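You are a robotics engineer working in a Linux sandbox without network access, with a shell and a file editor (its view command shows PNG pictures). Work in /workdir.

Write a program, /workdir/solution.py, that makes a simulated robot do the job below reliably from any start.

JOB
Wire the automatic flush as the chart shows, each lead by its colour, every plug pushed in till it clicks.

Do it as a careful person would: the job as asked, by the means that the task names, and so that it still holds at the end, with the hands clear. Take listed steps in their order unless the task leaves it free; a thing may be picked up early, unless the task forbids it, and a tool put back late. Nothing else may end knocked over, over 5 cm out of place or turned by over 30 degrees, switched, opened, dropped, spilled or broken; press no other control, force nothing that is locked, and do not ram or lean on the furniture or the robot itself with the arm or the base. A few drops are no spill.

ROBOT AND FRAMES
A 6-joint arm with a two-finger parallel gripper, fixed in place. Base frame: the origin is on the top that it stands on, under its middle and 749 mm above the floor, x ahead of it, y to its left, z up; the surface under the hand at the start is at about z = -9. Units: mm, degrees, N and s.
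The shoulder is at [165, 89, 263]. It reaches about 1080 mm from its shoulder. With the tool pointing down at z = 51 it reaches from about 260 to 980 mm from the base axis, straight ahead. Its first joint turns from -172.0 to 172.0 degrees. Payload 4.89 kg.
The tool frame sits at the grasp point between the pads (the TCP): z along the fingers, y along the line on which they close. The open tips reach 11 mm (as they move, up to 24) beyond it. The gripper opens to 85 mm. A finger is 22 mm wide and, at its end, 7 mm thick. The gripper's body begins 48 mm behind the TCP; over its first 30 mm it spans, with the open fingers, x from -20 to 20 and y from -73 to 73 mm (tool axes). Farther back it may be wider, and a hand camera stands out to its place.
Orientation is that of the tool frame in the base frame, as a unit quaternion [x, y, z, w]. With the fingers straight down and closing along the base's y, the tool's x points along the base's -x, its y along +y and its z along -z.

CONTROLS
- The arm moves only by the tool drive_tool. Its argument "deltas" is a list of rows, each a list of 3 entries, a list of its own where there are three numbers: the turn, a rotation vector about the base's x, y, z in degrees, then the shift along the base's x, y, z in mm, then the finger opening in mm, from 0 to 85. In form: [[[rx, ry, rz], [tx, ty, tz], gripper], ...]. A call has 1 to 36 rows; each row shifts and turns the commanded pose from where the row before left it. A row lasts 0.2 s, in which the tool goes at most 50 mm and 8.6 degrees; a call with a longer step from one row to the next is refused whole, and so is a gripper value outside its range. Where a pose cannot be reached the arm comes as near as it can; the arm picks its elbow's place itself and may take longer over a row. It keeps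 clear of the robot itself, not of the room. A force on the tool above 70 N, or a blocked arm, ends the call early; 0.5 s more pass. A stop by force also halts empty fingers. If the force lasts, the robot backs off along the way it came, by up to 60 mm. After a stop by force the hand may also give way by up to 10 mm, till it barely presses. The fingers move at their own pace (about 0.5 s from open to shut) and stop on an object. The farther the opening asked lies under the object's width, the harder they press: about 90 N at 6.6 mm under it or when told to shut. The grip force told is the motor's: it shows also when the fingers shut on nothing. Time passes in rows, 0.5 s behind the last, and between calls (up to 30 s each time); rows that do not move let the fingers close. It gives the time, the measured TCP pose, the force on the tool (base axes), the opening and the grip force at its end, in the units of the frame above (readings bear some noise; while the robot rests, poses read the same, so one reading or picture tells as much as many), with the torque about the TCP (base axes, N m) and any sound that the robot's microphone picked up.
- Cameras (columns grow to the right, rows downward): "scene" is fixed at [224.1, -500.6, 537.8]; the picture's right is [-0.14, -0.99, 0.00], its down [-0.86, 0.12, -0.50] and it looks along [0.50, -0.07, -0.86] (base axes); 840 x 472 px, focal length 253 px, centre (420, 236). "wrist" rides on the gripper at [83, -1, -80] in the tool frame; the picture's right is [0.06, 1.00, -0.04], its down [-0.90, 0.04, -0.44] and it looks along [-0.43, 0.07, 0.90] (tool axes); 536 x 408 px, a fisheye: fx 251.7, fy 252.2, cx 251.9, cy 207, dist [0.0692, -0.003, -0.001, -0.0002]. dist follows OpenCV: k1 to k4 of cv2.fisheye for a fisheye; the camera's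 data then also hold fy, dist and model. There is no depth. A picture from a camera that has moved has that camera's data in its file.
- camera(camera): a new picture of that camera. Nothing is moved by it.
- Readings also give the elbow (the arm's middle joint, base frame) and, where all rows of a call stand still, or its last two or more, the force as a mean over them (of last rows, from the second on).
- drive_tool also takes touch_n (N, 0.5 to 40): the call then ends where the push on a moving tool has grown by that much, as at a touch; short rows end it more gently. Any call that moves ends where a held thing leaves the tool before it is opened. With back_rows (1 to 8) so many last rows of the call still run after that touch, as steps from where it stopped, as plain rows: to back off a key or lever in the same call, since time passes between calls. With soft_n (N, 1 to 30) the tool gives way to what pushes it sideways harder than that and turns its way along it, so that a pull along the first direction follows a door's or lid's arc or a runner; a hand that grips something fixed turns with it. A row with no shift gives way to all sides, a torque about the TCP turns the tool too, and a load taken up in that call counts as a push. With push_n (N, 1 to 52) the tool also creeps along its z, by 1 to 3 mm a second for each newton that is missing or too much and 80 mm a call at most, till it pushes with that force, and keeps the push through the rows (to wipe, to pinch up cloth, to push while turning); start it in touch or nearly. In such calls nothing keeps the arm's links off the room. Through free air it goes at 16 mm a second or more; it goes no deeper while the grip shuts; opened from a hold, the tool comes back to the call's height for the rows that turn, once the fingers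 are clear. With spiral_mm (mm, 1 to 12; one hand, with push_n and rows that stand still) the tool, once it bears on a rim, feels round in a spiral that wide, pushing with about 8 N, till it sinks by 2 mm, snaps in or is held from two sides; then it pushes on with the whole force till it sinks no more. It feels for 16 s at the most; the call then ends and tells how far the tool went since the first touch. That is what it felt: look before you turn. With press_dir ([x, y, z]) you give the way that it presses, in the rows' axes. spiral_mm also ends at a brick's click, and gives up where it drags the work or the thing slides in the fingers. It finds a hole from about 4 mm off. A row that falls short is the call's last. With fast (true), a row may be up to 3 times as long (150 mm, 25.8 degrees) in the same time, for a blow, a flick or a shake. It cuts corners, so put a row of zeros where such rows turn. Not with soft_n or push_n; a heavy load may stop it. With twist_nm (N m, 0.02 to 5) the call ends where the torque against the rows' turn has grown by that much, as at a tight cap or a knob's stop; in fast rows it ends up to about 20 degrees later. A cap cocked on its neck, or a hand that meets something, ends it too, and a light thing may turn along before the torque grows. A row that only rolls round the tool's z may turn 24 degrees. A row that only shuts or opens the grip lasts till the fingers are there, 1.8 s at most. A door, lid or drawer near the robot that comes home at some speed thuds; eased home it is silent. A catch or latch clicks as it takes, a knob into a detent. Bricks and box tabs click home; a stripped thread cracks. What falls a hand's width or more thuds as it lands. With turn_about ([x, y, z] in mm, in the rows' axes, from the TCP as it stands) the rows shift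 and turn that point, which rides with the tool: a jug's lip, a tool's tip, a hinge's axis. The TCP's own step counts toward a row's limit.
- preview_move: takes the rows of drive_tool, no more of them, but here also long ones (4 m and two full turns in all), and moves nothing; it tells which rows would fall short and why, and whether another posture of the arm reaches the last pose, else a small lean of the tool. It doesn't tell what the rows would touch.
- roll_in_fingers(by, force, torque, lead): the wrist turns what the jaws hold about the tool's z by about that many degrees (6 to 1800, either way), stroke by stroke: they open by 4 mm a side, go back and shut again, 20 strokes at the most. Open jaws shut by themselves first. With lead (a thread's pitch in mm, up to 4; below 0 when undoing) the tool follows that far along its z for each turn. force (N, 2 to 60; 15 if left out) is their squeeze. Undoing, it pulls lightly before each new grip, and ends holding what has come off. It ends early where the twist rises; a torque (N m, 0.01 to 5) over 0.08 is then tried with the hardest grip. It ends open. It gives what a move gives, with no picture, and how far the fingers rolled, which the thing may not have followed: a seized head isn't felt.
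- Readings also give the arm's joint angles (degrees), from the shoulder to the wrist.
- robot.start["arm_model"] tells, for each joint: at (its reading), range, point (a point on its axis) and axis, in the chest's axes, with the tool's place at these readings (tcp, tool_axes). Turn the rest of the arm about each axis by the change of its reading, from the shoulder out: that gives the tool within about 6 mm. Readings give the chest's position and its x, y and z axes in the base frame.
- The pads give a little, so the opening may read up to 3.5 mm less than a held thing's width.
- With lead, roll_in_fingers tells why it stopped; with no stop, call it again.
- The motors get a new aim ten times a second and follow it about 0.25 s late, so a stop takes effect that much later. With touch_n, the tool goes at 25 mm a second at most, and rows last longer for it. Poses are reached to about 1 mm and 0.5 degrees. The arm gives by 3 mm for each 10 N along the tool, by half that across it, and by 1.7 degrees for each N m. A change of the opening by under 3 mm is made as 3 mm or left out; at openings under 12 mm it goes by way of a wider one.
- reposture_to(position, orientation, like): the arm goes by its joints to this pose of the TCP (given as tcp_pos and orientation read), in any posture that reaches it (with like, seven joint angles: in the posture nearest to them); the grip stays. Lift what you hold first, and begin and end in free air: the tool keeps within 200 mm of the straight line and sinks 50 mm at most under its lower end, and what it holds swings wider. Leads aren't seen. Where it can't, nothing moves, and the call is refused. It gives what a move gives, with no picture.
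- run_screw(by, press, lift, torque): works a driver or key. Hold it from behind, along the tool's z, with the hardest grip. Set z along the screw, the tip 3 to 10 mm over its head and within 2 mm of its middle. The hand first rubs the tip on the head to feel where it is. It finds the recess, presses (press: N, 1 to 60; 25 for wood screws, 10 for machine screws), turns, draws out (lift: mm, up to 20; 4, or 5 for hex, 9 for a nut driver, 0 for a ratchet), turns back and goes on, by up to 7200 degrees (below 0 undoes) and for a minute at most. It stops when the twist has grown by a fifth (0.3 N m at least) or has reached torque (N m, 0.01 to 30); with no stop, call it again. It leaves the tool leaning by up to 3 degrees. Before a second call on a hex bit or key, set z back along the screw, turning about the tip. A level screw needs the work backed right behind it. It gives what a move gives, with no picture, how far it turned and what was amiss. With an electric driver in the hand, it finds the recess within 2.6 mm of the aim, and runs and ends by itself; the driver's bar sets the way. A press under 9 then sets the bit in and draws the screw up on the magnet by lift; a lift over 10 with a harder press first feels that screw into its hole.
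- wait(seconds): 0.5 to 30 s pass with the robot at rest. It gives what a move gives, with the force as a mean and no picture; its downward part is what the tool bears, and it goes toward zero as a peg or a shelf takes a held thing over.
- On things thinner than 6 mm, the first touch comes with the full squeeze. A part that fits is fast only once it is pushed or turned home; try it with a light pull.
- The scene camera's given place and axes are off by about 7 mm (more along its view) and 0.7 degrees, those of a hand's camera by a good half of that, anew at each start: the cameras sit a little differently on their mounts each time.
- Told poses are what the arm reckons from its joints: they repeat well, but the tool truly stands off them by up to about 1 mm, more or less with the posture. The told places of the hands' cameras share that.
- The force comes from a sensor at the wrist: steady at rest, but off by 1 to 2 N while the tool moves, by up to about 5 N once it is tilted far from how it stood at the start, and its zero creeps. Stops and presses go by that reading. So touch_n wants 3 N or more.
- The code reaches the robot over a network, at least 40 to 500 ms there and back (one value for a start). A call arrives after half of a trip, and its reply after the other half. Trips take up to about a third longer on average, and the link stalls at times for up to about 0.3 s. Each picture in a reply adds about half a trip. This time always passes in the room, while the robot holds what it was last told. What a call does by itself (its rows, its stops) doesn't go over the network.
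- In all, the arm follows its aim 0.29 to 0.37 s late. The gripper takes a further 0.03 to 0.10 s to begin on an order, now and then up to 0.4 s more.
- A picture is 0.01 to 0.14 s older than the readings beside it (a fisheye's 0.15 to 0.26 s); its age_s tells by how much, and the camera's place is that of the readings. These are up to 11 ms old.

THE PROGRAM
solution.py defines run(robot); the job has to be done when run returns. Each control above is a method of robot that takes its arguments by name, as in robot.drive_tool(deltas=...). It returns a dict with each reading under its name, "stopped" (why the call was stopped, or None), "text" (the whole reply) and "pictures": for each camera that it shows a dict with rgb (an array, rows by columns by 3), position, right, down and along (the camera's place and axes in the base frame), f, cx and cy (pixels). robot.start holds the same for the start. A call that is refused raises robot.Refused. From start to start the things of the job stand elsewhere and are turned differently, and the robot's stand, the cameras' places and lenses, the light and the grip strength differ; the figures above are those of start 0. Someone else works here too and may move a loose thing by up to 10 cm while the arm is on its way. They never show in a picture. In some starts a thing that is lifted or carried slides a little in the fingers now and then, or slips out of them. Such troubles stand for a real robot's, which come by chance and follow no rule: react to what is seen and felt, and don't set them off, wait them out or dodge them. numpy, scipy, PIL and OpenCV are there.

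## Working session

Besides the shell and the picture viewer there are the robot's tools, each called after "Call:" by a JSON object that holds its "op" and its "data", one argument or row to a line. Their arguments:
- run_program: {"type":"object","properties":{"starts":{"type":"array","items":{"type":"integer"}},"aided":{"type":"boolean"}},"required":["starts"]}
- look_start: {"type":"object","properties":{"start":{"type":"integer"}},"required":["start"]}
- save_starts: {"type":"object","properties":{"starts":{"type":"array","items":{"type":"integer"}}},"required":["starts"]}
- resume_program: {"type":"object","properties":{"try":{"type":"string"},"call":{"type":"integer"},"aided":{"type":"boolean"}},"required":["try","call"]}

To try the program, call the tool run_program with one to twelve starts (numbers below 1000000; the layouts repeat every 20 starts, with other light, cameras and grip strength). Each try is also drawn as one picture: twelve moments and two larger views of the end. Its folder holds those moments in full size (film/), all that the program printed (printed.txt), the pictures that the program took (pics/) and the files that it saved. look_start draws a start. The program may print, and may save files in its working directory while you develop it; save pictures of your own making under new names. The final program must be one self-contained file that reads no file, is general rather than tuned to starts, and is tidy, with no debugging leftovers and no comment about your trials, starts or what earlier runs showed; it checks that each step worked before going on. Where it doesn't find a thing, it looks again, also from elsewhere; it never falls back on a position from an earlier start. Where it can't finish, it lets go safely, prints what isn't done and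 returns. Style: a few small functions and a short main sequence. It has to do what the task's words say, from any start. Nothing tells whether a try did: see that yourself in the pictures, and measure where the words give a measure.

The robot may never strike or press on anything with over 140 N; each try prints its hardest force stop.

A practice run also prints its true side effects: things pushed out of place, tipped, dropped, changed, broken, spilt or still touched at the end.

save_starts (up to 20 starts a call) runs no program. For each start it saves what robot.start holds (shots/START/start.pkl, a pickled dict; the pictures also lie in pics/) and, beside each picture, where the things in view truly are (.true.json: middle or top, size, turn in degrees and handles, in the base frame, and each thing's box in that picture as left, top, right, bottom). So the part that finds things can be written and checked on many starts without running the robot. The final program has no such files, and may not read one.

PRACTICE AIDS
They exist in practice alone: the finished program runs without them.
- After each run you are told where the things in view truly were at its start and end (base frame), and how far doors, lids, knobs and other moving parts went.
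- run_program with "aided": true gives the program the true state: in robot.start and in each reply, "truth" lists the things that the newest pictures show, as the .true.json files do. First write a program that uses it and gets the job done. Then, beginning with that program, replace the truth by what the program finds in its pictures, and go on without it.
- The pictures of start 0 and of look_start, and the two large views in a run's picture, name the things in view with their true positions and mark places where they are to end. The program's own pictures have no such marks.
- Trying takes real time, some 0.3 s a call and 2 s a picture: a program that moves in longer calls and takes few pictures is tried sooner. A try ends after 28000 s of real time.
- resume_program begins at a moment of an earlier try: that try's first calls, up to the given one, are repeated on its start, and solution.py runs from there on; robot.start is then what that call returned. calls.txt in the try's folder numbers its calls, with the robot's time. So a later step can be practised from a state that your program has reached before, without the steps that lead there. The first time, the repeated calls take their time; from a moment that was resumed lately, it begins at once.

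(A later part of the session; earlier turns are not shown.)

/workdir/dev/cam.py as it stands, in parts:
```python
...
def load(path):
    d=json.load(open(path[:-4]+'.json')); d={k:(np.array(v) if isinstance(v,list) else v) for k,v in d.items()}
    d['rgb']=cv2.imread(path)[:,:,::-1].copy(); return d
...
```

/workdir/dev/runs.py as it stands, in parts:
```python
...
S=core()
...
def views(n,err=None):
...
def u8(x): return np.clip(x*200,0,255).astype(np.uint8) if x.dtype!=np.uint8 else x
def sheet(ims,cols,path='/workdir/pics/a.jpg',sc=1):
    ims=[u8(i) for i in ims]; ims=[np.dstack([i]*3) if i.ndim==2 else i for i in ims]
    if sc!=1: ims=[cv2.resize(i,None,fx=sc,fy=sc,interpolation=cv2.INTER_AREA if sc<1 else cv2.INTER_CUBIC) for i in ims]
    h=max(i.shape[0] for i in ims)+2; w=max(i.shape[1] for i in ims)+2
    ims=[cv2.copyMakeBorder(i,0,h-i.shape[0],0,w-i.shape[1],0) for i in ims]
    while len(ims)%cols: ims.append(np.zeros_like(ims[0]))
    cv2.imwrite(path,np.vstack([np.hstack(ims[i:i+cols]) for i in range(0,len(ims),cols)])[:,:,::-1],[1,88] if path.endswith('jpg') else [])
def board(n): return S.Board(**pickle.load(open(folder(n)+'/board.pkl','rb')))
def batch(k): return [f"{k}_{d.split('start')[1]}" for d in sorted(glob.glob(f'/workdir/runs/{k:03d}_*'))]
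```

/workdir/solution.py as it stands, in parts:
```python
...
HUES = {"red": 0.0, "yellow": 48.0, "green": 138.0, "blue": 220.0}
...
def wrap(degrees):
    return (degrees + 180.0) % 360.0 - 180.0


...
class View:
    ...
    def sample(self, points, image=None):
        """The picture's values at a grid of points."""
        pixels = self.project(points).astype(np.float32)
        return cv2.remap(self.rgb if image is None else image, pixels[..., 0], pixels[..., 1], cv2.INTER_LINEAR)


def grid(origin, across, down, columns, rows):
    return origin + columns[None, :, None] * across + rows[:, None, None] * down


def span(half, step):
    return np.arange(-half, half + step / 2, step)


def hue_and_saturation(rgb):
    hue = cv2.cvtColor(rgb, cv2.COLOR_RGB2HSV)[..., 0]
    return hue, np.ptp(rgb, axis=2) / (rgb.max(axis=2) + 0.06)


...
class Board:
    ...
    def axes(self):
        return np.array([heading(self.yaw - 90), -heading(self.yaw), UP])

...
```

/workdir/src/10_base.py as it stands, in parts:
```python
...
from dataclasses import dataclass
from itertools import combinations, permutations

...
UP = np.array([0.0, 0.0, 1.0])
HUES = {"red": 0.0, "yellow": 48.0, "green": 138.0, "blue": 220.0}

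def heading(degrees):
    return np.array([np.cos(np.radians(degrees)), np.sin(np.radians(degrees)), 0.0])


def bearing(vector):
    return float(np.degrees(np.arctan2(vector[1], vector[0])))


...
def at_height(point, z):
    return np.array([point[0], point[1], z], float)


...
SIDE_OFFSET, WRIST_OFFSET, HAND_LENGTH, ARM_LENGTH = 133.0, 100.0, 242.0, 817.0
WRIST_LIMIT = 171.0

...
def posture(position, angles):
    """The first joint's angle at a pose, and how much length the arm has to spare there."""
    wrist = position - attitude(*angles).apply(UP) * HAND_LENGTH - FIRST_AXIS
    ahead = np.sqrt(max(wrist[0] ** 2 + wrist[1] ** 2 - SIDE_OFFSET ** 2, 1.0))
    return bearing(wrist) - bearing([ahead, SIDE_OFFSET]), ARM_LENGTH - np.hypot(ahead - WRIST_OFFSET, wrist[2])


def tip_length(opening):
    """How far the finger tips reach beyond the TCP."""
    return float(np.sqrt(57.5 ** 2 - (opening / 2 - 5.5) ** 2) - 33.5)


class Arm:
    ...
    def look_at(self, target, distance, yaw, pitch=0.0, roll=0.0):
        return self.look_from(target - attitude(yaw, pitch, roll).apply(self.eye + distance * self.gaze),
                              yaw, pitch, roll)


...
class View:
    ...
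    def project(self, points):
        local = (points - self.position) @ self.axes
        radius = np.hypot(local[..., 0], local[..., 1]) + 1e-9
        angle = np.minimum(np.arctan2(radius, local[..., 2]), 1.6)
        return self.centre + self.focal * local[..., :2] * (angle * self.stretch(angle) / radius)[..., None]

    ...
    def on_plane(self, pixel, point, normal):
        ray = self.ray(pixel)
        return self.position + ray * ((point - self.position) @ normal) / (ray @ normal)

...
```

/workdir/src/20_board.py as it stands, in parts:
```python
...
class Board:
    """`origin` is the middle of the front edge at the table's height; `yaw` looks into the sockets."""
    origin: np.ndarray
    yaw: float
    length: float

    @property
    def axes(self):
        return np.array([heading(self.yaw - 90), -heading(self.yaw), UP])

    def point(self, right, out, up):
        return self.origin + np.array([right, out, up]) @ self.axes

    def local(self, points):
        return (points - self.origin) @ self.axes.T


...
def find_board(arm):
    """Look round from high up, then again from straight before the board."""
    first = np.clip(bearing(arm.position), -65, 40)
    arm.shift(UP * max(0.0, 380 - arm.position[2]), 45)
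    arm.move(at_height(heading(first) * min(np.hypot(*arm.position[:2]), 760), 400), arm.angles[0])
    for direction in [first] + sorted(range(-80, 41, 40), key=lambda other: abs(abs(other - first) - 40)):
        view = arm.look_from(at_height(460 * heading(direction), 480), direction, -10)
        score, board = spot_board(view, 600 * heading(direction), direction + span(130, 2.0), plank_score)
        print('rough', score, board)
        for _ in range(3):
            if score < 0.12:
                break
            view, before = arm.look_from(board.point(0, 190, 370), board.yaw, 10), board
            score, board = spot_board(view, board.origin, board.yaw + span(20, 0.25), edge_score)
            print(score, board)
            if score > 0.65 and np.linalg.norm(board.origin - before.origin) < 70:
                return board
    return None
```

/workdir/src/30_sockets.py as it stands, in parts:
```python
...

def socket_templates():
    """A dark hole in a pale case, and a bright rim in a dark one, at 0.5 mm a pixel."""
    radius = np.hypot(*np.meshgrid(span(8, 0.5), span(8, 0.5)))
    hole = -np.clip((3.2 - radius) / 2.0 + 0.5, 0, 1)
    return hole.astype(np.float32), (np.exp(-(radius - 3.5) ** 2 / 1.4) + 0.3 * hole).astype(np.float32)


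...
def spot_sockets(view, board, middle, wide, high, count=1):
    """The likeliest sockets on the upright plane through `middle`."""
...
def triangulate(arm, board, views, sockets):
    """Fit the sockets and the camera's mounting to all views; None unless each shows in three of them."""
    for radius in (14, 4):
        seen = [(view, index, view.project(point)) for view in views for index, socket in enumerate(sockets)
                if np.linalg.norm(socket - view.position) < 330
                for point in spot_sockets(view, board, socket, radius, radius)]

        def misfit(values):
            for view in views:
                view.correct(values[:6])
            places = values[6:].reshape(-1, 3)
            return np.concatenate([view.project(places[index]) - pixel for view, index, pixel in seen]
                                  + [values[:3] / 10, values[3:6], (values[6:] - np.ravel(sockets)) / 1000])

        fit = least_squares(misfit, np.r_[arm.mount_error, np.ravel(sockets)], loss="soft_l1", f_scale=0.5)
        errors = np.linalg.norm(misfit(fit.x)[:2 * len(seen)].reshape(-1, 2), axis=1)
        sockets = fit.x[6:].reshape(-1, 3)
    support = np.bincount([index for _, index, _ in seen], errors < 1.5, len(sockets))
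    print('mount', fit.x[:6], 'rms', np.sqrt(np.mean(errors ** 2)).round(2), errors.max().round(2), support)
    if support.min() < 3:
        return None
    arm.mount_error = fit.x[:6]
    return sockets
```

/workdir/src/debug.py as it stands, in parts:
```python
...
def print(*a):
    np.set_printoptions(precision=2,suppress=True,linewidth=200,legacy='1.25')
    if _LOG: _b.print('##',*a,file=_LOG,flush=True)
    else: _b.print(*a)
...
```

```bash
cd /workdir
cat > /tmp/m.py <<'E'
import sys; sys.path.insert(0,'dev')
from runs import *
C=pickle.load(open('dev/cal7.pkl','rb'))
ims=[];ms=[]
for n in batch(7):
    V=views(n,C[n][0])[-2:]; b=board(n)
    t=[x for x in V[-1].rec['truth'] if 'plug' in x['name']]
    line=n
    for col in S.HUES:
        p=np.array([x['centre'] for x in t if col in x['name']][0]); v=min(V,key=lambda v:np.linalg.norm(v.position-p))
        im=v.sample(S.grid(p,b.axes[0],b.axes[1],S.span(3,1),S.span(3,1))).mean((0,1),keepdims=True); h,s=S.hue_and_saturation(im)
        line+=f' {im[0,0]} h{h[0,0]:.0f} s{s[0,0]:.2f}'
    print(line)
    col={'7_44':'green','7_45':'blue','7_49':'green','7_6':'blue','7_43':'blue'}.get(n)
    if col:
        p=np.mean([x['centre'] for x in t if col in x['name']],0); v=min(V,key=lambda v:np.linalg.norm(v.position-p))
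        im=v.sample(S.grid(p,b.axes[0],b.axes[1],S.span(60,.4),S.span(60,.4))); ims.append(im)
        h,s=S.hue_and_saturation(im); ms.append(s*(np.abs(S.wrap(h-S.HUES[col]))<25)*1.5)
sheet(ims+ms,5)
E
python3 /tmp/m.py
```

```text
7_40 [0.1  0.03 0.03] h1 s0.43 [0.98 0.82 0.33] h46 s0.63 [0.31 0.58 0.37] h133 s0.43 [0.28 0.42 0.74] h221 s0.58
7_41 [0.86 0.38 0.29] h10 s0.62 [1.09 1.   0.39] h52 s0.61 [0.33 0.66 0.47] h145 s0.46 [0.41 0.53 0.96] h227 s0.54
7_42 [1.02 0.4  0.38] h2 s0.59 [1.21 1.03 0.34] h48 s0.69 [0.4  0.77 0.51] h138 s0.44 [0.33 0.5  0.96] h224 s0.62
7_43 [0.83 0.27 0.31] h356 s0.63 [1.07 0.88 0.32] h45 s0.66 [0.27 0.56 0.31] h129 s0.47 [0.24 0.4  0.71] h220 s0.61
7_44 [0. 0. 0.] h0 s0.00 [1.2  0.99 0.24] h47 s0.76 [0.23 0.63 0.33] h134 s0.58 [0.31 0.52 0.99] h222 s0.65
7_45 [1.02 0.38 0.39] h360 s0.59 [1.15 0.97 0.29] h47 s0.71 [0.28 0.6  0.35] h134 s0.49 [0.23 0.38 0.71] h221 s0.62
7_47 [1.13 0.44 0.49] h355 s0.58 [1.4  1.15 0.45] h44 s0.65 [0.34 0.69 0.4 ] h130 s0.47 [0.31 0.5  0.89] h220 s0.61
7_48 [0. 0. 0.] h0 s0.00 [1.19 1.01 0.34] h47 s0.68 [0.34 0.71 0.46] h139 s0.48 [0.35 0.52 0.98] h224 s0.60
7_49 [0.84 0.34 0.34] h0 s0.56 [0.97 0.82 0.32] h46 s0.64 [0.29 0.56 0.37] h137 s0.43 [0.2  0.31 0.63] h224 s0.62
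7_6 [1.03 0.35 0.36] h359 s0.62 [1.16 0.94 0.22] h46 s0.77 [0.29 0.66 0.4 ] h138 s0.52 [0.28 0.47 0.92] h222 s0.66
```

View /workdir/pics/a.jpg

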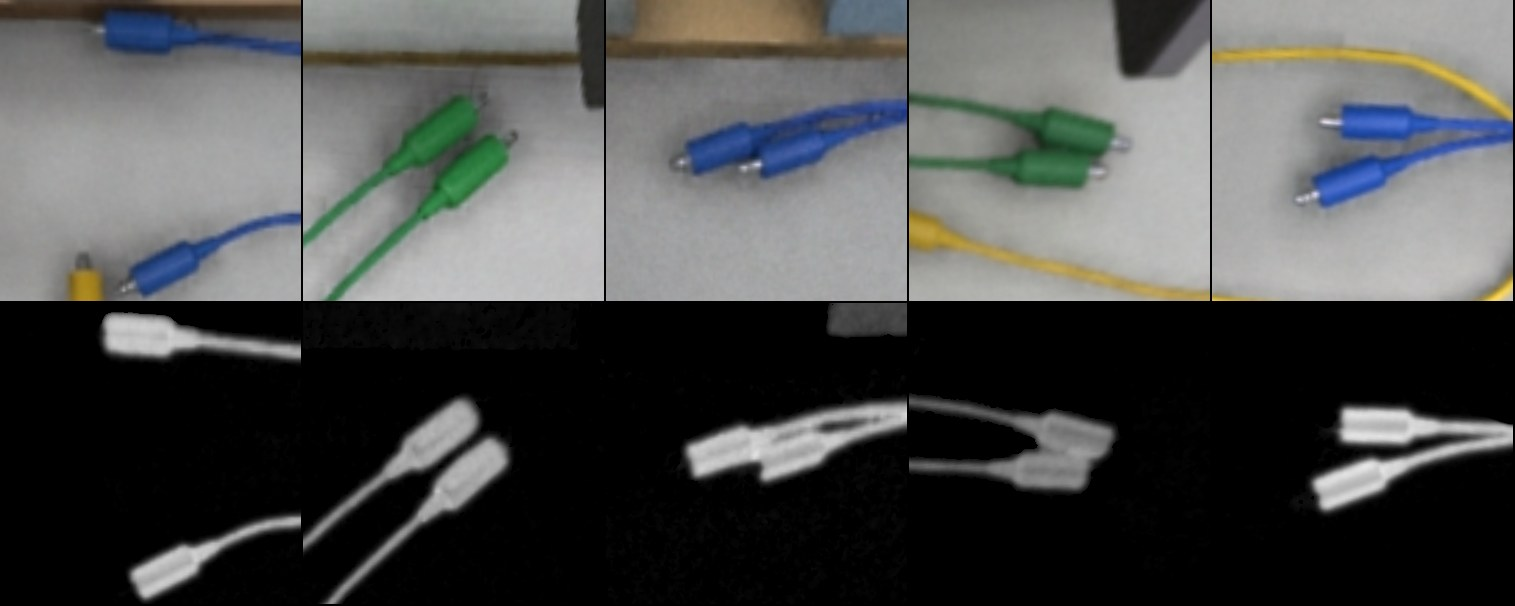

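```bash
cd /workdir; cat > src/40_chart.py <<'E'
# ---------------------------------------------------------------- the chart

def colour_masks(rgb):
    hue, saturation = hue_and_saturation(rgb)
    strength = np.clip((saturation - 0.2) / 0.16, 0, 1)
    return {colour: strength * (np.abs(wrap(hue - middle)) < (22 if middle < 90 else 38))
            for colour, middle in HUES.items()}


def lettering(rgb):
    """The print in a patch, cut to its bounds and brought to one size; what meets the rim is left out."""
    grey = cv2.GaussianBlur(rgb.mean(axis=2), (0, 0), 0.7)
    ground = np.median(grey)
    ink = np.clip(grey - ground if grey.mean() > ground else ground - grey, 0, None)
    parts = ndimage.label(ink > 0.45 * np.percentile(ink, 98))[0]
    rim = np.r_[0, parts[0], parts[-1], parts[:, 0], parts[:, -1]]
    letters = ~np.isin(parts, rim) & (np.bincount(parts.ravel())[parts] > 30)
    letters &= np.isin(parts, parts[int(0.4 * len(parts)):int(0.6 * len(parts))])
    if not letters.any():
        return np.zeros((14, 64))
    shape = cv2.resize(ink[ndimage.find_objects(letters.astype(int))[0]], (64, 14), interpolation=cv2.INTER_AREA)
    shape = cv2.GaussianBlur(shape, (0, 0), 1.0)
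    shape -= shape.mean()
    return shape / (np.linalg.norm(shape) + 1e-9)


def chart_rows(view, board):
    """For each colour's line on the chart, the print at its left end and at its right end."""
    down = np.array([0, 0.5, -0.866]) @ board.axes
    page = view.sample(grid(board.point(0, -170, 150), board.axes[0], down, span(380, 0.5), span(150, 0.5)))
    lines = []
    for mask in colour_masks(page).values():
        parts, bars = ndimage.label(mask > 0.3)[0], []
        for label, box in enumerate(ndimage.find_objects(parts), 1):
            rows, columns = np.nonzero(parts[box] == label)
            if 160 < np.ptp(columns) < 440 and np.ptp(columns) > 4 * np.ptp(rows):
                ends = np.array([0, columns.max()])
                bars.append(np.c_[ends + box[1].start, np.polyval(np.polyfit(columns, rows, 1), ends) + box[0].start])
        lines.append(bars)
    if not all(lines):
        return None
    ends = np.array(min(product(*lines), key=lambda bars: np.ptp(bars, axis=0).sum()))
    levels = 80 + 96 * ends[:, 0, 1].argsort().argsort()
    square = cv2.findHomography(ends.reshape(-1, 2), np.array([[x, y] for y in levels for x in (100.0, 400.0)]))[0]
    if square is None:
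        return None
    page = cv2.warpPerspective(page, square, (680, 450))
    view.page = page
    return [(lettering(page[y - 46:y + 46, 20:92]), lettering(page[y - 27:y + 27, 404:650])) for y in levels]


def pair_up(printed, labels):
    """Which label each print on the chart reads like; None where that isn't clear."""
    alike = np.array([[max(np.sum(shape * seen) for seen in label) for label in labels] for shape in printed])
    ranked = sorted((alike[range(4), order].sum(), order) for order in permutations(range(4)))
    print(alike[range(4), ranked[-1][1]].round(2), round(ranked[-1][0] - ranked[-2][0], 2))
    return ranked[-1][1] if ranked[-1][0] > 2.0 and ranked[-1][0] - ranked[-2][0] > 0.25 else None


def labels_over(sockets, views, board, wide):
    return [[lettering(view.sample(grid(socket + 20 * UP, board.axes[0], -UP, span(wide, 0.5), span(11, 0.5))))
             for view in sorted(views, key=lambda view: np.linalg.norm(view.position - socket))[:4]]
            for socket in sockets]


E
sed -i 's/from itertools import combinations, permutations/from itertools import permutations, product/' src/10_base.py
cat > /tmp/m.py <<'E'
import sys; sys.path.insert(0,'dev')
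from runs import *
C=pickle.load(open('dev/cal7.pkl','rb'))
ims=[]
for n in batch(7):
    V=views(n,C[n][0]); b=board(n); so=C[n][1]
    rows=S.chart_rows(V[-13],b); print(n)
    if rows is None: print('none'); ims.append(V[-13].rgb); continue
    ports=S.labels_over(so[2:6],V[-12:-2],b,12); dev=S.labels_over(so[[0,1,6,7]],V[-12:-2],b,44)
    print(S.pair_up([r[0] for r in rows],ports),S.pair_up([r[1] for r in rows],dev))
    t=np.vstack([np.hstack([r[0],r[1]]+d+p[:2]) for r,d,p in zip(rows,dev,ports)])*8+.5
    t=cv2.resize(t.astype(np.float32),(680,120)); ims.append(np.vstack([V[-13].page,np.dstack([t]*3)]))
sheet(ims,4,sc=.5)
E
python3 /tmp/m.py
```

```text
7_40
[0.86 0.5  0.96 0.89] 0.28
[0.09 0.16 0.98 0.97] 0.03
(1, 0, 2, 3) None
7_41
[0.86 0.86 0.93 0.88] 0.42
[0.15 0.09 0.2  0.34] 0.07
(1, 0, 2, 3) None
7_42
[0.89 0.63 0.93 0.92] 0.48
[0.95 0.11 0.98 0.98] 0.83
(1, 0, 2, 3) (0, 1, 3, 2)
7_43
[0.88 0.53 0.93 0.92] 0.44
[0.16 0.08 0.24 0.13] 0.01
(1, 0, 2, 3) None
7_44
[0.91 0.56 0.93 0.89] 0.53
[0.04 0.47 0.25 0.32] 0.18
(1, 0, 2, 3) None
7_45
[0.9  0.   0.94 0.9 ] 0.43
[0.95 0.94 0.99 0.11] 0.9
(1, 0, 2, 3) (0, 1, 3, 2)
7_47
[0.92 0.55 0.97 0.91] 0.41
[0.94 0.84 0.98 0.97] 1.1
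(1, 0, 2, 3) (0, 1, 3, 2)
7_48
[0.92 0.48 0.95 0.92] 0.48
[0.96 0.96 0.98 0.08] 0.94
(1, 0, 2, 3) (0, 1, 3, 2)
7_49
none
7_6
[0.92 0.49 0.96 0.89] 0.46
[0.93 0.44 0.97 0.98] 0.96
(1, 0, 2, 3) (0, 1, 3, 2)
```

View /workdir/pics/a.jpg

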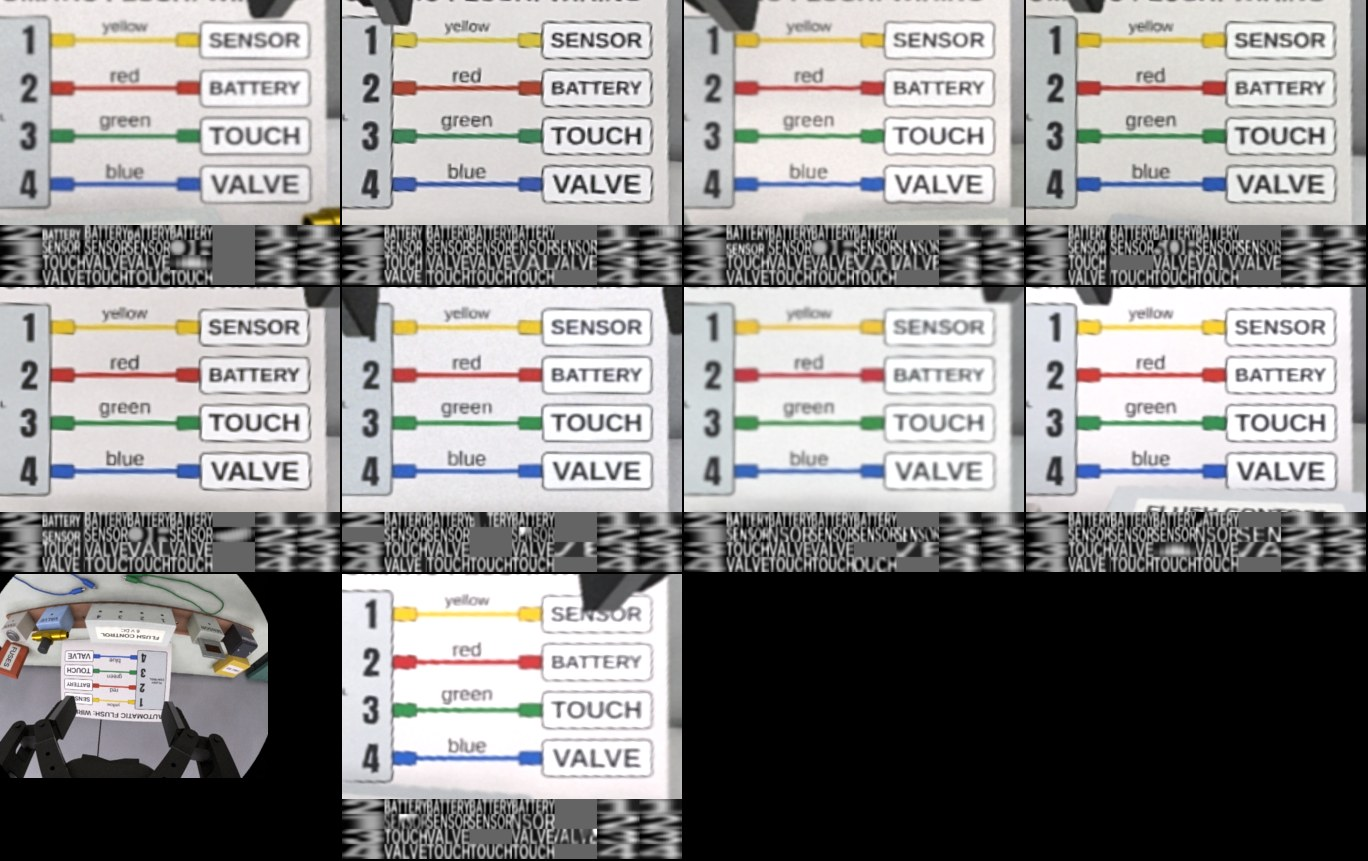

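```bash
cd /workdir; python3 - <<'E'
s=open('src/40_chart.py').read()
s=s.replace('''    parts = ndimage.label(ink > 0.45 * np.percentile(ink, 98))[0]
    rim = np.r_[0, parts[0], parts[-1], parts[:, 0], parts[:, -1]]
    letters = ~np.isin(parts, rim) & (np.bincount(parts.ravel())[parts] > 30)
''','''    ink = np.clip(ink - ndimage.maximum_filter1d(ink[-4:].max(axis=0), 5), 0, None)
    parts = ndimage.label(ink > 0.45 * np.percentile(ink, 98))[0]
    letters = ~np.isin(parts, np.r_[0, parts[0], parts[-1]]) & (np.bincount(parts.ravel())[parts] > 30)
''')
s=s.replace("what meets the rim is left out","frames and edges are left out")
s=s.replace("page[y - 46:y + 46, 20:92]","page[y - 38:y + 38, 25:90]").replace("page[y - 27:y + 27, 404:650]","page[y - 25:y + 25, 408:616]")
s=s.replace("160 < np.ptp(columns) < 440 and np.ptp(columns) > 4 * np.ptp(rows)","120 < np.ptp(columns) < 440 and np.ptp(columns) > 3 * np.ptp(rows)")
s=s.replace('''    ground = np.median(grey)
    ink = np.clip(grey - ground if grey.mean() > ground else ground - grey, 0, None)
''','''    middle = grey[:, grey.shape[1] // 4:-grey.shape[1] // 4]
    ground = np.median(middle[-4:])
    ink = np.clip((grey - ground) * np.sign(middle[len(grey) // 2].mean() - ground), 0, None)
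''')
open('src/40_chart.py','w').write(s)
E
python3 /tmp/m.py | paste - - - -; cat > /tmp/m2.py <<'E'
import sys; sys.path.insert(0,'dev')
from runs import *
n='7_49';V=views(n);b=board(n);v=V[-13]
down = np.array([0, 0.5, -0.866]) @ b.axes
page = v.sample(S.grid(b.point(0, -170, 150), b.axes[0], down, S.span(380, 1), S.span(150, 1)))
m=S.colour_masks(page); sheet([page,np.dstack([m['red']+m['yellow'],m['green']+m['yellow'],m['blue']])],2)
for v in V: 
    rgb=v.picture['rgb']; g=rgb.mean(2); print(np.median(rgb[g>=np.percentile(g,65)],0),end='')
E
python3 /tmp/m2.py
```

```text
7_40	[0.85 0.45 0.92 0.9 ] 0.34	[0.96 0.9  0.97 0.96] 1.22	(1, 0, 2, 3) (0, 1, 3, 2)
7_41	[0.87 0.86 0.93 0.88] 0.43	[0.96 0.95 0.98 0.98] 1.29	(1, 0, 2, 3) (0, 1, 3, 2)
7_42	[0.92 0.79 0.91 0.91] 0.44	[0.96 0.94 0.97 0.96] 1.27	(1, 0, 2, 3) (0, 1, 3, 2)
7_43	[0.88 0.49 0.93 0.91] 0.4	[0.96 0.91 0.99 0.97] 1.27	(1, 0, 2, 3) (0, 1, 3, 2)
7_44	[0.87 0.54 0.93 0.9 ] 0.51	[0.95 0.92 0.99 0.97] 1.29	(1, 0, 2, 3) (0, 1, 3, 2)
7_45	[0.89 0.   0.94 0.89] 0.37	[0.95 0.95 0.98 0.99] 1.28	(1, 0, 2, 3) (0, 1, 3, 2)
7_47	[0.91 0.54 0.95 0.92] 0.4	[0.94 0.91 0.97 0.94] 1.08	(1, 0, 2, 3) (0, 1, 3, 2)
7_48	[0.92 0.47 0.95 0.92] 0.45	[0.96 0.93 0.99 0.98] 1.27	(1, 0, 2, 3) (0, 1, 3, 2)
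7_49	none	7_6	[0.91 0.51 0.96 0.9 ] 0.54
[0.93 0.5  0.98 0.95] 0.98	(1, 0, 2, 3) (0, 1, 3, 2)		
[173. 173. 153.][158. 159. 141.][160. 160. 141.][134. 135. 119.][131. 132. 115.][156. 155. 137.][158. 159. 141.][145. 145. 127.][123. 124. 106.][131. 133. 114.][147. 149. 129.][146. 148. 129.][153. 154. 134.][152. 153. 135.][165. 167. 147.][169. 170. 150.]
```

View /workdir/pics/a.jpg

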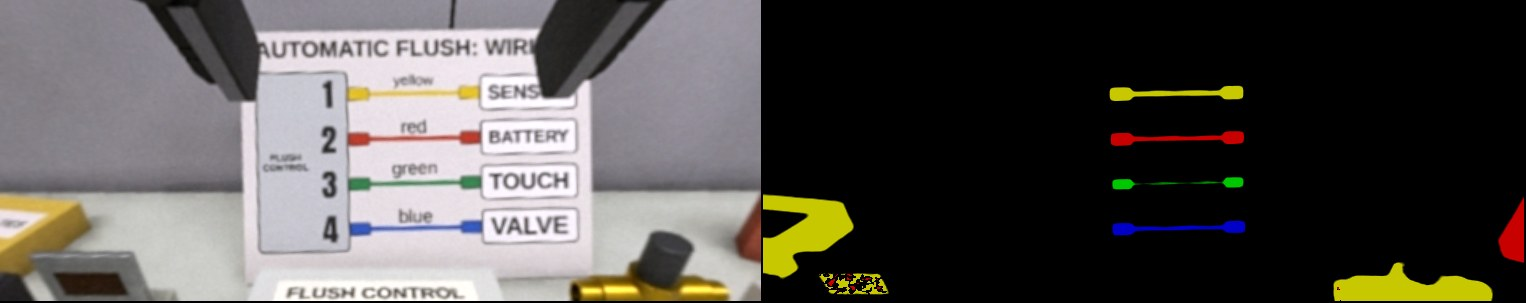

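```bash
cd /workdir; python3 - <<'E'
import re
s=open('src/10_base.py').read()
s=s.replace('HUES = {"red": 0.0, "yellow": 48.0, "green": 138.0, "blue": 220.0}','''# Hue, its spread, and the saturation at which a pixel counts fully.
COLOURS = {"red": (0, 22, 0.42), "yellow": (48, 22, 0.46), "green": (138, 42, 0.33), "blue": (222, 32, 0.42)}
# A plug's proportions, in mm at a port spacing of 48 mm.
PORT_SPACING, RADIUS, HALF_BODY, PIN, RELIEF, CORD = 48.0, 7.0, 13.4, 9.0, 10.3, 4.0


class Stuck(Exception):
    """The job cannot go on."""''')
s=s.rstrip('\n')+'''


def colour_masks(rgb):
    hue, saturation = hue_and_saturation(rgb)
    return {colour: np.clip(1.5 * saturation / full - 0.5, 0, 1) * (np.abs(wrap(hue - middle)) < spread)
            for colour, (middle, spread, full) in COLOURS.items()}


'''
s=s.replace('''def tip_length''','''def reachable(position):
    first_joint, spare = posture(position, (0, 0, 0))
    return MAST_SIDES[0] < first_joint < MAST_SIDES[1] and 10 < spare < 620


def tip_length''').replace("WRIST_LIMIT = 171.0","WRIST_LIMIT, MAST_SIDES = 172.0, (-113.0, 50.0)")
open('src/10_base.py','w').write(s)

s=open('src/20_board.py').read()
s=s.replace('''    length: float
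''','''    length: float
    scale: float = 1.0
    sockets: tuple = ()
''').replace("print('rough', score, board)","print('rough', score, board)  # dbg").replace("print(score, board)","print(score, board)  # dbg")
s=s.replace("    return None\n",'    raise Stuck("the board was not found")\n').replace("score > 0.65","score > 0.55 and board.length > 600")
open('src/20_board.py','w').write(s)

s=open('src/30_sockets.py').read()
s=s.replace('''def socket_templates''','''@dataclass(eq=False)
class Socket:
    position: np.ndarray
    colour: str = ""
    plugged: bool = False


def socket_templates''')
s=s[:s.index("    print('mount'")]+'''    print('mount', fit.x[:6], 'rms', np.sqrt(np.mean(errors ** 2)).round(2), errors.max().round(2), support)  # dbg
    if support.min() < 2 or np.linalg.svd(sockets - sockets.mean(axis=0))[1][1] > 4:
        return None
    arm.mount_error = fit.x[:6]
    return sockets


def find_sockets(arm, board):
    """Measure the eight sockets, set the board's frame on them, and return the views that show them."""
    views = []
    for swing, nearer in ((0, 0), (7, 12), (-7, -25)):
        guesses = []
        for side, count, poses in ((0, 4, ((0, 45, 230), (-40, 25, 230), (0, 0, 200), (40, 25, 230))),
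                                   (-1, 2, ((5, 25, 200), (30, 30, 225), (-20, 15, 215))),
                                   (1, 2, ((-5, 25, 200), (20, 15, 215), (-30, 30, 225)))):
            middle = board.point(side * board.length * 0.34, 0, 47)
            fresh = [arm.look_at(middle + 8 * UP, distance - nearer, board.yaw + turn + swing, pitch)
                     for turn, pitch, distance in poses]
            guesses += max((spot_sockets(view, board, middle, 125, 22, count) for view in fresh), key=len)
            views += fresh
        places = triangulate(arm, board, views, guesses) if len(guesses) == 8 else None
        if places is not None:
            board.sockets = tuple(Socket(place) for place in places)
            board.yaw = bearing(places[-1] - places[0]) + 90
            board.scale = np.linalg.norm(places[5] - places[2]) / (3 * PORT_SPACING)
            board.origin = at_height(places.mean(axis=0), 0)
            return views
    raise Stuck("the sockets were not found")


'''
s=s.replace("None unless each shows in three of them","None unless they agree and form a row")
open('src/30_sockets.py','w').write(s)

s=open('src/40_chart.py').read()
s=s[:s.index('def colour_masks')]+s[s.index('def lettering'):]
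s=s.replace("mask > 0.3","mask > 0.1").replace("    view.page = page\n","    view.page = page  # dbg\n").replace("2))\n    return ranked","2))  # dbg\n    return ranked").replace("> 0.25 else","> 0.2 else")
s+='''def read_chart(arm, board, views):
    """Give each socket its colour, by matching the chart's numbers and words with the labels on the cases."""
    ports, devices = board.sockets[2:6], board.sockets[:2] + board.sockets[6:]
    labels = labels_over(ports, views, board, 12), labels_over(devices, views, board, 44)
    for right, distance, pitch in ((0, 360, 28), (-70, 330, 20), (70, 330, 20), (0, 310, 30), (0, 420, 35)):
        rows = chart_rows(arm.look_at(board.point(right, -170, 160), distance, board.yaw, pitch), board)
        orders = [pair_up(printed, seen) for printed, seen in zip(zip(*rows), labels)] if rows else [None]
        if all(orders):
            for colour, port, device in zip(COLOURS, *orders):
                ports[port].colour = devices[device].colour = colour
            print([socket.colour for socket in board.sockets])  # dbg
            return
    raise Stuck("the chart could not be read")


'''
s=s.replace('''    return [[lettering(view.sample(grid(socket + 20 * UP, board.axes[0], -UP, span(wide, 0.5), span(11, 0.5))))
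             for view in sorted(views, key=lambda view: np.linalg.norm(view.position - socket))[:4]]
            for socket in sockets]''','''    """The print over each socket, as the nearest views show it."""
    patch = grid(20 * UP, board.axes[0], -UP, span(wide, 0.5), span(11, 0.5))
    return [[lettering(view.sample(socket.position + patch))
             for view in sorted(views, key=lambda view: np.linalg.norm(view.position - socket.position))[:4]]
            for socket in sockets]''')
open('src/40_chart.py','w').write(s)
E
cat > src/50_leads.py <<'E'
# ---------------------------------------------------------------- the leads on the table

@dataclass(eq=False)
class Plug:
    """`centre` is the middle of the coloured body; the pin points along `yaw`."""
    colour: str
    centre: np.ndarray
    yaw: float
    score: float = 0.0  # dbg


def half_width(along):
    """Half the width of a plug's coloured part, along it from the middle of its body."""
    return np.interp(along, [-HALF_BODY - RELIEF, -HALF_BODY - 0.1, -HALF_BODY, HALF_BODY, HALF_BODY + 0.1],
                     [CORD / 2, RADIUS / 2, RADIUS, RADIUS, 0])


def plug_pattern():
    """Points on and around a plug, weighted by whether its colour belongs there; a full match gives 1.4."""
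    along, across = (axis.ravel() for axis in np.meshgrid(np.arange(-29.5, 20), span(10.5, 1.0)))
    outside = np.abs(across) - half_width(along)
    zones = (((outside < 0) & (along > -HALF_BODY), 1.0), ((outside < 0) & (along < -HALF_BODY), 0.4),
             ((along > HALF_BODY + 0.5) & (outside < 6), -0.4),
             ((outside > 0.4) & (outside < 4.5) & (along < HALF_BODY) & (along > -22), -0.5))
    weights = sum(zone * total / zone.sum() for zone, total in zones)
    return along[weights != 0], across[weights != 0], weights[weights != 0]


class Tabletop:
    """The table before the board as one view shows it, a millimetre to the pixel, and the loose plugs on it."""
    WIDE, DEEP = 560, 520
    PATTERN = plug_pattern()

    def __init__(self, view, board):
        self.view, self.board = view, board
        self.points = grid(board.point(0, 0, RADIUS * board.scale), *board.axes[:2],
                           span(self.WIDE, 1.0), np.arange(self.DEEP))
        rgb = view.sample(self.points)
        self.rgb = rgb  # dbg
        self.masks = colour_masks(rgb)
        self.bare = (sum(self.masks.values()) < 0.3) & (rgb.mean(axis=2) > 0.4)
        for mask in self.masks.values():
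            mask[:3] = 0
            bulky = cv2.erode(np.uint8(mask > 0.3), np.ones((31, 31)))
            mask[cv2.dilate(bulky, np.ones((65, 65))) > 0] = 0
        self.plugs = [plug for colour in COLOURS for plug in self.find_plugs(colour)]

    def at(self, image, points):
        local = self.board.local(points)
        return ndimage.map_coordinates(image, [local[..., 1], local[..., 0] + self.WIDE], np.float32, order=1)

    def match(self, mask, centres, yaw):
        along, across, weights = self.PATTERN
        shape = (np.outer(along, heading(yaw)) + np.outer(across, heading(yaw + 90))) * self.board.scale
        return self.at(mask, centres[:, None] + shape) @ weights

    def outline(self, plug, margin, tail=0.0):
        """The pixels of a plug with its pin, and of so much cord."""
        offset = (self.points - plug.centre) / self.board.scale
        along, across = offset @ heading(plug.yaw), offset @ heading(plug.yaw + 90)
        return ((np.abs(across) < np.maximum(half_width(along), CORD / 2) + margin)
                & (along < HALF_BODY + PIN + margin) & (along > -HALF_BODY - RELIEF - tail))

    def find_plugs(self, colour):
        mask, plugs = self.masks[colour], []
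        seeds = self.points[::2, ::2][cv2.blur(mask, (9, 9))[::2, ::2] > 0.72]
        for socket in self.board.sockets:
            if socket.plugged:
                pixel = self.view.project(socket.position + HALF_BODY * self.board.axes[1])
                seeds = seeds[np.linalg.norm(seeds - self.view.on_plane(pixel, self.points[0, 0], UP), axis=1) > 20]
        seeds, yaws = seeds[::len(seeds) // 1500 + 1], np.arange(0.0, 360.0, 10.0)
        scores = np.array([self.match(mask, seeds, yaw) for yaw in yaws])
        while len(plugs) < len(free_sockets(self.board, colour)) and scores.max(initial=0) > 0.85:
            turn, seed = np.unravel_index(scores.argmax(), scores.shape)
            near = grid(seeds[seed], *self.board.axes[:2], span(2, 0.4), span(2, 0.4)).reshape(-1, 3)
            turns = yaws[turn] + span(9, 1.0)
            fine = np.array([self.match(mask, near, yaw) for yaw in turns])
            weights = np.exp((fine - fine.max()) / 0.005)
            centre, yaw = np.average(near, 0, weights.sum(axis=0)), np.average(turns, 0, weights.sum(axis=1))
            plugs.append(Plug(colour, centre, yaw))
            plugs[-1].score = round(float(fine.max()), 2)  # dbg
            scores[:, (np.abs((seeds - centre) @ heading(yaw)) < 22)
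                   & (np.abs((seeds - centre) @ heading(yaw + 90)) < 9)] = 0
        return plugs

    def room(self):
        """How far each pixel is from anything but bare table."""
        return cv2.distanceTransform(np.uint8(ndimage.median_filter(self.bare, 3)), cv2.DIST_L2, 3)


def free_sockets(board, colour=None):
    return [socket for socket in board.sockets if not socket.plugged and colour in (None, socket.colour)]


E
cat > dev/show.py <<'E'
from runs import *
def draw(top):
    im=u8(top.rgb).copy()
    for p in top.plugs:
        k=top.board.scale; d=S.heading(p.yaw)*k; e=S.heading(p.yaw+90)*k
        P=np.array([p.centre+a*d+b*e for a,b in ((-13.4,7),(13.4,7),(13.4,0),(22.4,0),(13.4,0),(13.4,-7),(-13.4,-7))]); L=top.board.local(P)[:,:2]+[top.WIDE,0]
        cv2.polylines(im,[np.int32(L*16)],True,(255,0,255),1,cv2.LINE_AA,4); cv2.putText(im,str(p.score),tuple(np.int32(L[0]+[5,-8])),0,.35,(0,0,0))
    return im
E
cat > /tmp/m.py <<'E'
import sys,time; sys.path.insert(0,'dev')
from show import *
C=pickle.load(open('dev/cal7.pkl','rb'))
ims=[]
for n in batch(7):
    V=views(n,C[n][0]); b=board(n); so=C[n][1]
    T=[x for x in V[-1].rec['truth'] if 'plug' in x['name']]
    b.sockets=tuple(S.Socket(p,c) for p,c in zip(so,'red yellow yellow red green blue blue green'.split())); b.yaw=S.bearing(so[-1]-so[0])+90; b.scale=np.linalg.norm(so[5]-so[2])/144
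    b.origin=S.at_height(so.mean(0),np.median([x['centre'][2] for x in T])-7*b.scale)
    for k in (-14,-2,-1):
        t=time.time(); top=S.Tabletop(V[k],b); o=''
        for p in top.plugs:
            e=min((p.centre-x['centre'] for x in T if p.colour in x['name']),key=np.linalg.norm)
            o+=f" {p.colour[0]}{p.score:.2f}({e@S.heading(p.yaw):.1f},{e@S.heading(p.yaw+90):.1f})"
        print(n,f'{time.time()-t:.1f}s',o)
        if n in('7_45','7_49') and k!=-1: ims.append(draw(top)[:330,200:920])
sheet(ims,2)
E
python3 /tmp/m.py
```

```text
7_40 1.3s  r1.21(0.2,-0.3) r1.20(-0.4,-0.6) y1.21(1.5,0.7) y1.19(2.2,0.4) g1.10(0.8,-0.1) g1.06(0.5,-0.9) b1.23(0.7,0.2) b1.22(0.3,0.3)
7_40 1.3s  r1.20(0.1,0.0) r1.18(-0.5,-0.4) y1.24(3.7,0.7) y1.23(4.3,-0.0) g1.18(0.3,0.1) g1.16(-0.4,-0.5) b1.28(1.4,-0.2) b1.29(0.3,0.2)
7_40 1.1s  r1.27(-0.1,0.0) y1.28(1.0,0.2) y1.29(0.4,0.8) g1.25(0.1,-0.7) g1.24(0.4,0.1) b1.24(1.5,-0.0) b1.24(0.9,0.5)
7_41 1.4s  r1.29(2.1,0.1) r1.28(1.6,0.4) y1.25(-0.8,0.1) y1.16(-0.2,-0.3) g1.25(1.5,-1.0) g1.26(1.4,-0.4) b1.27(-0.5,0.7) b1.20(-0.9,0.3)
7_41 1.5s  r1.25(1.6,0.1) r1.25(2.2,0.8) y1.28(1.0,-0.1) y1.19(2.0,-0.5) g1.22(0.3,-0.4) g1.26(1.2,-0.1) b1.29(1.3,0.6) b1.22(-0.5,0.4)
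7_41 1.4s  r1.29(3.1,0.1) r1.30(1.7,0.7) y1.28(0.1,0.1) y1.20(-1.1,-0.5) g1.28(1.7,-0.7) g1.31(1.8,-0.2) b1.28(0.2,0.7) b1.15(0.7,0.5)
7_42 1.7s  r1.25(0.5,-0.4) r1.27(1.2,-0.2) y1.25(0.8,-0.0) y1.22(0.7,0.2) g1.24(-0.2,0.0) g1.08(0.5,0.2) b1.24(-0.2,0.2) b1.21(1.7,-0.0)
7_42 1.7s  r1.25(0.2,0.0) r1.14(0.3,-0.9) y1.26(3.3,-0.5) y1.22(3.3,-0.5) g1.27(-0.1,0.1) g1.07(0.6,0.2) b1.25(3.9,-0.1) b1.28(1.8,0.1)
7_42 1.7s  r1.30(0.9,-0.4) r1.26(2.5,-0.4) y1.29(0.6,0.2) y1.25(0.9,-0.1) g1.28(1.4,-0.2) g1.13(1.2,-0.2) b1.27(-0.7,0.2) b1.25(0.4,0.1)
7_43 1.5s  r1.24(0.8,-0.7) r1.28(2.1,-0.3) y1.26(0.9,-0.8) y1.21(2.9,-1.2) g1.22(0.8,-1.0) g1.22(1.7,0.9) b1.25(-0.6,1.2) b1.22(-1.2,0.3)
7_43 1.5s  r1.25(0.8,-0.6) r1.22(2.2,-0.5) y1.23(0.8,-0.6) y1.27(2.2,-0.8) g1.21(0.8,-0.7) g1.24(1.7,0.6) b1.31(-0.0,0.7) b1.25(0.3,0.1)
7_43 1.6s  r1.29(2.9,-0.5) r1.01(2.6,-0.0) y1.29(-0.4,-0.9) y1.13(2.1,-2.2) g1.30(0.9,-0.6) g1.30(1.1,1.1) b1.25(-0.6,1.3) b1.22(-2.0,-0.1)
7_44 1.9s  r1.29(0.3,-0.7) y1.24(2.5,1.5) y1.22(2.3,1.2) g1.11(0.6,-0.8) g1.10(0.9,0.0) b1.23(2.3,0.9) b1.23(3.0,0.3)
7_44 1.7s  r1.29(0.1,-1.4) y1.23(2.7,0.9) y1.20(4.6,1.8) g1.13(-0.4,-1.2) g1.13(-0.8,1.3) b1.30(0.8,1.1) b1.31(1.0,0.7)
7_44 1.7s  r1.26(1.9,-0.4) y1.26(0.9,0.6) y1.30(0.3,0.7) g1.24(2.7,-0.5) g1.24(3.1,-0.9) b1.22(4.9,1.0) b1.21(5.5,0.4)
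7_45 1.8s  r1.27(0.6,-0.4) r1.22(0.7,-0.8) y1.26(1.1,0.3) y1.22(1.5,0.9) g1.25(0.7,-0.6) g1.26(-0.0,-0.7) b1.18(0.5,0.2) b1.01(0.9,1.2)
7_45 1.8s  r1.20(1.0,-0.3) r1.16(0.4,-0.3) y1.25(3.1,1.0) y1.25(3.0,0.4) g1.25(1.4,-0.5) g1.23(-0.3,-0.3) b1.22(0.8,-0.1) b1.03(1.3,1.0)
7_45 1.8s  r1.29(0.4,-0.1) r1.30(0.6,-0.4) y1.26(0.7,0.7) y1.30(0.7,0.1) g1.31(1.2,-0.2) g1.31(0.3,-0.1) b1.15(1.9,0.0) b1.06(70.6,20.6)
7_47 1.6s  r1.26(0.8,0.7) r1.24(0.1,0.5) y1.22(0.7,-0.6) y1.23(-1.2,-0.5) g1.18(1.0,0.8) g1.17(1.6,0.2) b1.18(2.1,-1.0) b1.05(1.2,-1.6)
7_47 1.7s  r1.23(1.5,0.6) r1.24(0.3,0.4) y1.25(2.6,-0.4) y1.23(0.5,-0.2) g1.28(0.1,0.7) g1.20(0.5,0.4) b1.28(1.8,-0.9) b1.19(1.2,-1.5)
7_47 1.8s  r1.29(0.7,0.6) r1.29(1.1,0.1) y1.26(0.9,-0.4) y1.08(-0.4,-2.4) g1.23(3.0,0.4) g1.23(2.6,0.3) b1.09(0.8,0.7) b1.05(-0.6,-3.9)
7_48 1.5s  r1.28(-0.2,-0.4) y1.26(1.0,0.2) y1.24(1.0,0.6) g1.23(-0.2,0.1) g1.22(-0.1,-0.4) b1.25(0.3,0.9) b1.28(1.2,-0.5)
7_48 1.5s  r1.21(-0.4,-0.4) y1.28(2.3,0.2) y1.29(2.6,-0.0) g1.23(-0.0,0.4) g1.22(0.8,0.1) b1.31(0.8,-0.6) b1.29(1.4,0.6)
7_48 1.5s  r1.28(1.6,-0.1) y1.28(1.3,0.1) y1.28(1.7,-0.2) g1.31(-0.4,0.6) g1.29(-0.4,0.1) b1.22(1.5,-0.8) b1.24(0.7,0.3)
7_49 1.6s  r1.23(1.9,0.7) r1.23(1.2,0.2) y1.19(0.9,-0.5) y1.22(0.1,0.4) g1.00(-0.8,-4.4) g0.94(6.7,-1.9) b1.18(-1.0,0.5) b1.16(0.9,-0.8)
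7_49 1.7s  r1.24(1.1,1.0) r1.28(0.3,0.4) y1.21(3.8,-0.3) y1.21(3.3,0.2) g1.14(0.8,-0.2) g1.15(1.6,-0.3) b1.30(-0.4,0.3) b1.27(2.2,-0.5)
7_49 1.6s  r1.21(4.5,0.6) r1.23(3.4,0.2) y1.29(-0.4,-0.4) y1.30(-0.3,0.2) g1.14(1.6,-0.1) g1.13(3.1,0.1) b1.22(-0.9,0.2) b1.18(0.1,-0.8)
7_6 1.8s  r1.26(-0.4,-0.8) r1.27(0.6,-2.0) y1.20(2.3,1.3) y1.25(2.6,1.5) g1.28(-0.6,-1.0) g1.23(-0.6,-1.8) b1.20(1.1,0.9) b1.23(1.6,1.2)
7_6 1.9s  r1.26(0.1,-0.1) r1.13(-0.5,-2.9) y1.24(4.2,0.2) y1.23(5.4,0.9) g1.27(-0.2,-0.2) g1.24(-0.4,-0.7) b1.31(0.7,0.9) b1.29(0.2,0.1)
7_6 1.9s  r1.30(1.6,-1.2) r1.31(1.5,-0.4) y1.26(0.6,0.4) y1.30(0.7,1.1) g1.30(1.0,-0.4) g1.30(0.5,-0.8) b1.19(2.2,1.0) b1.18(1.8,0.5)
```

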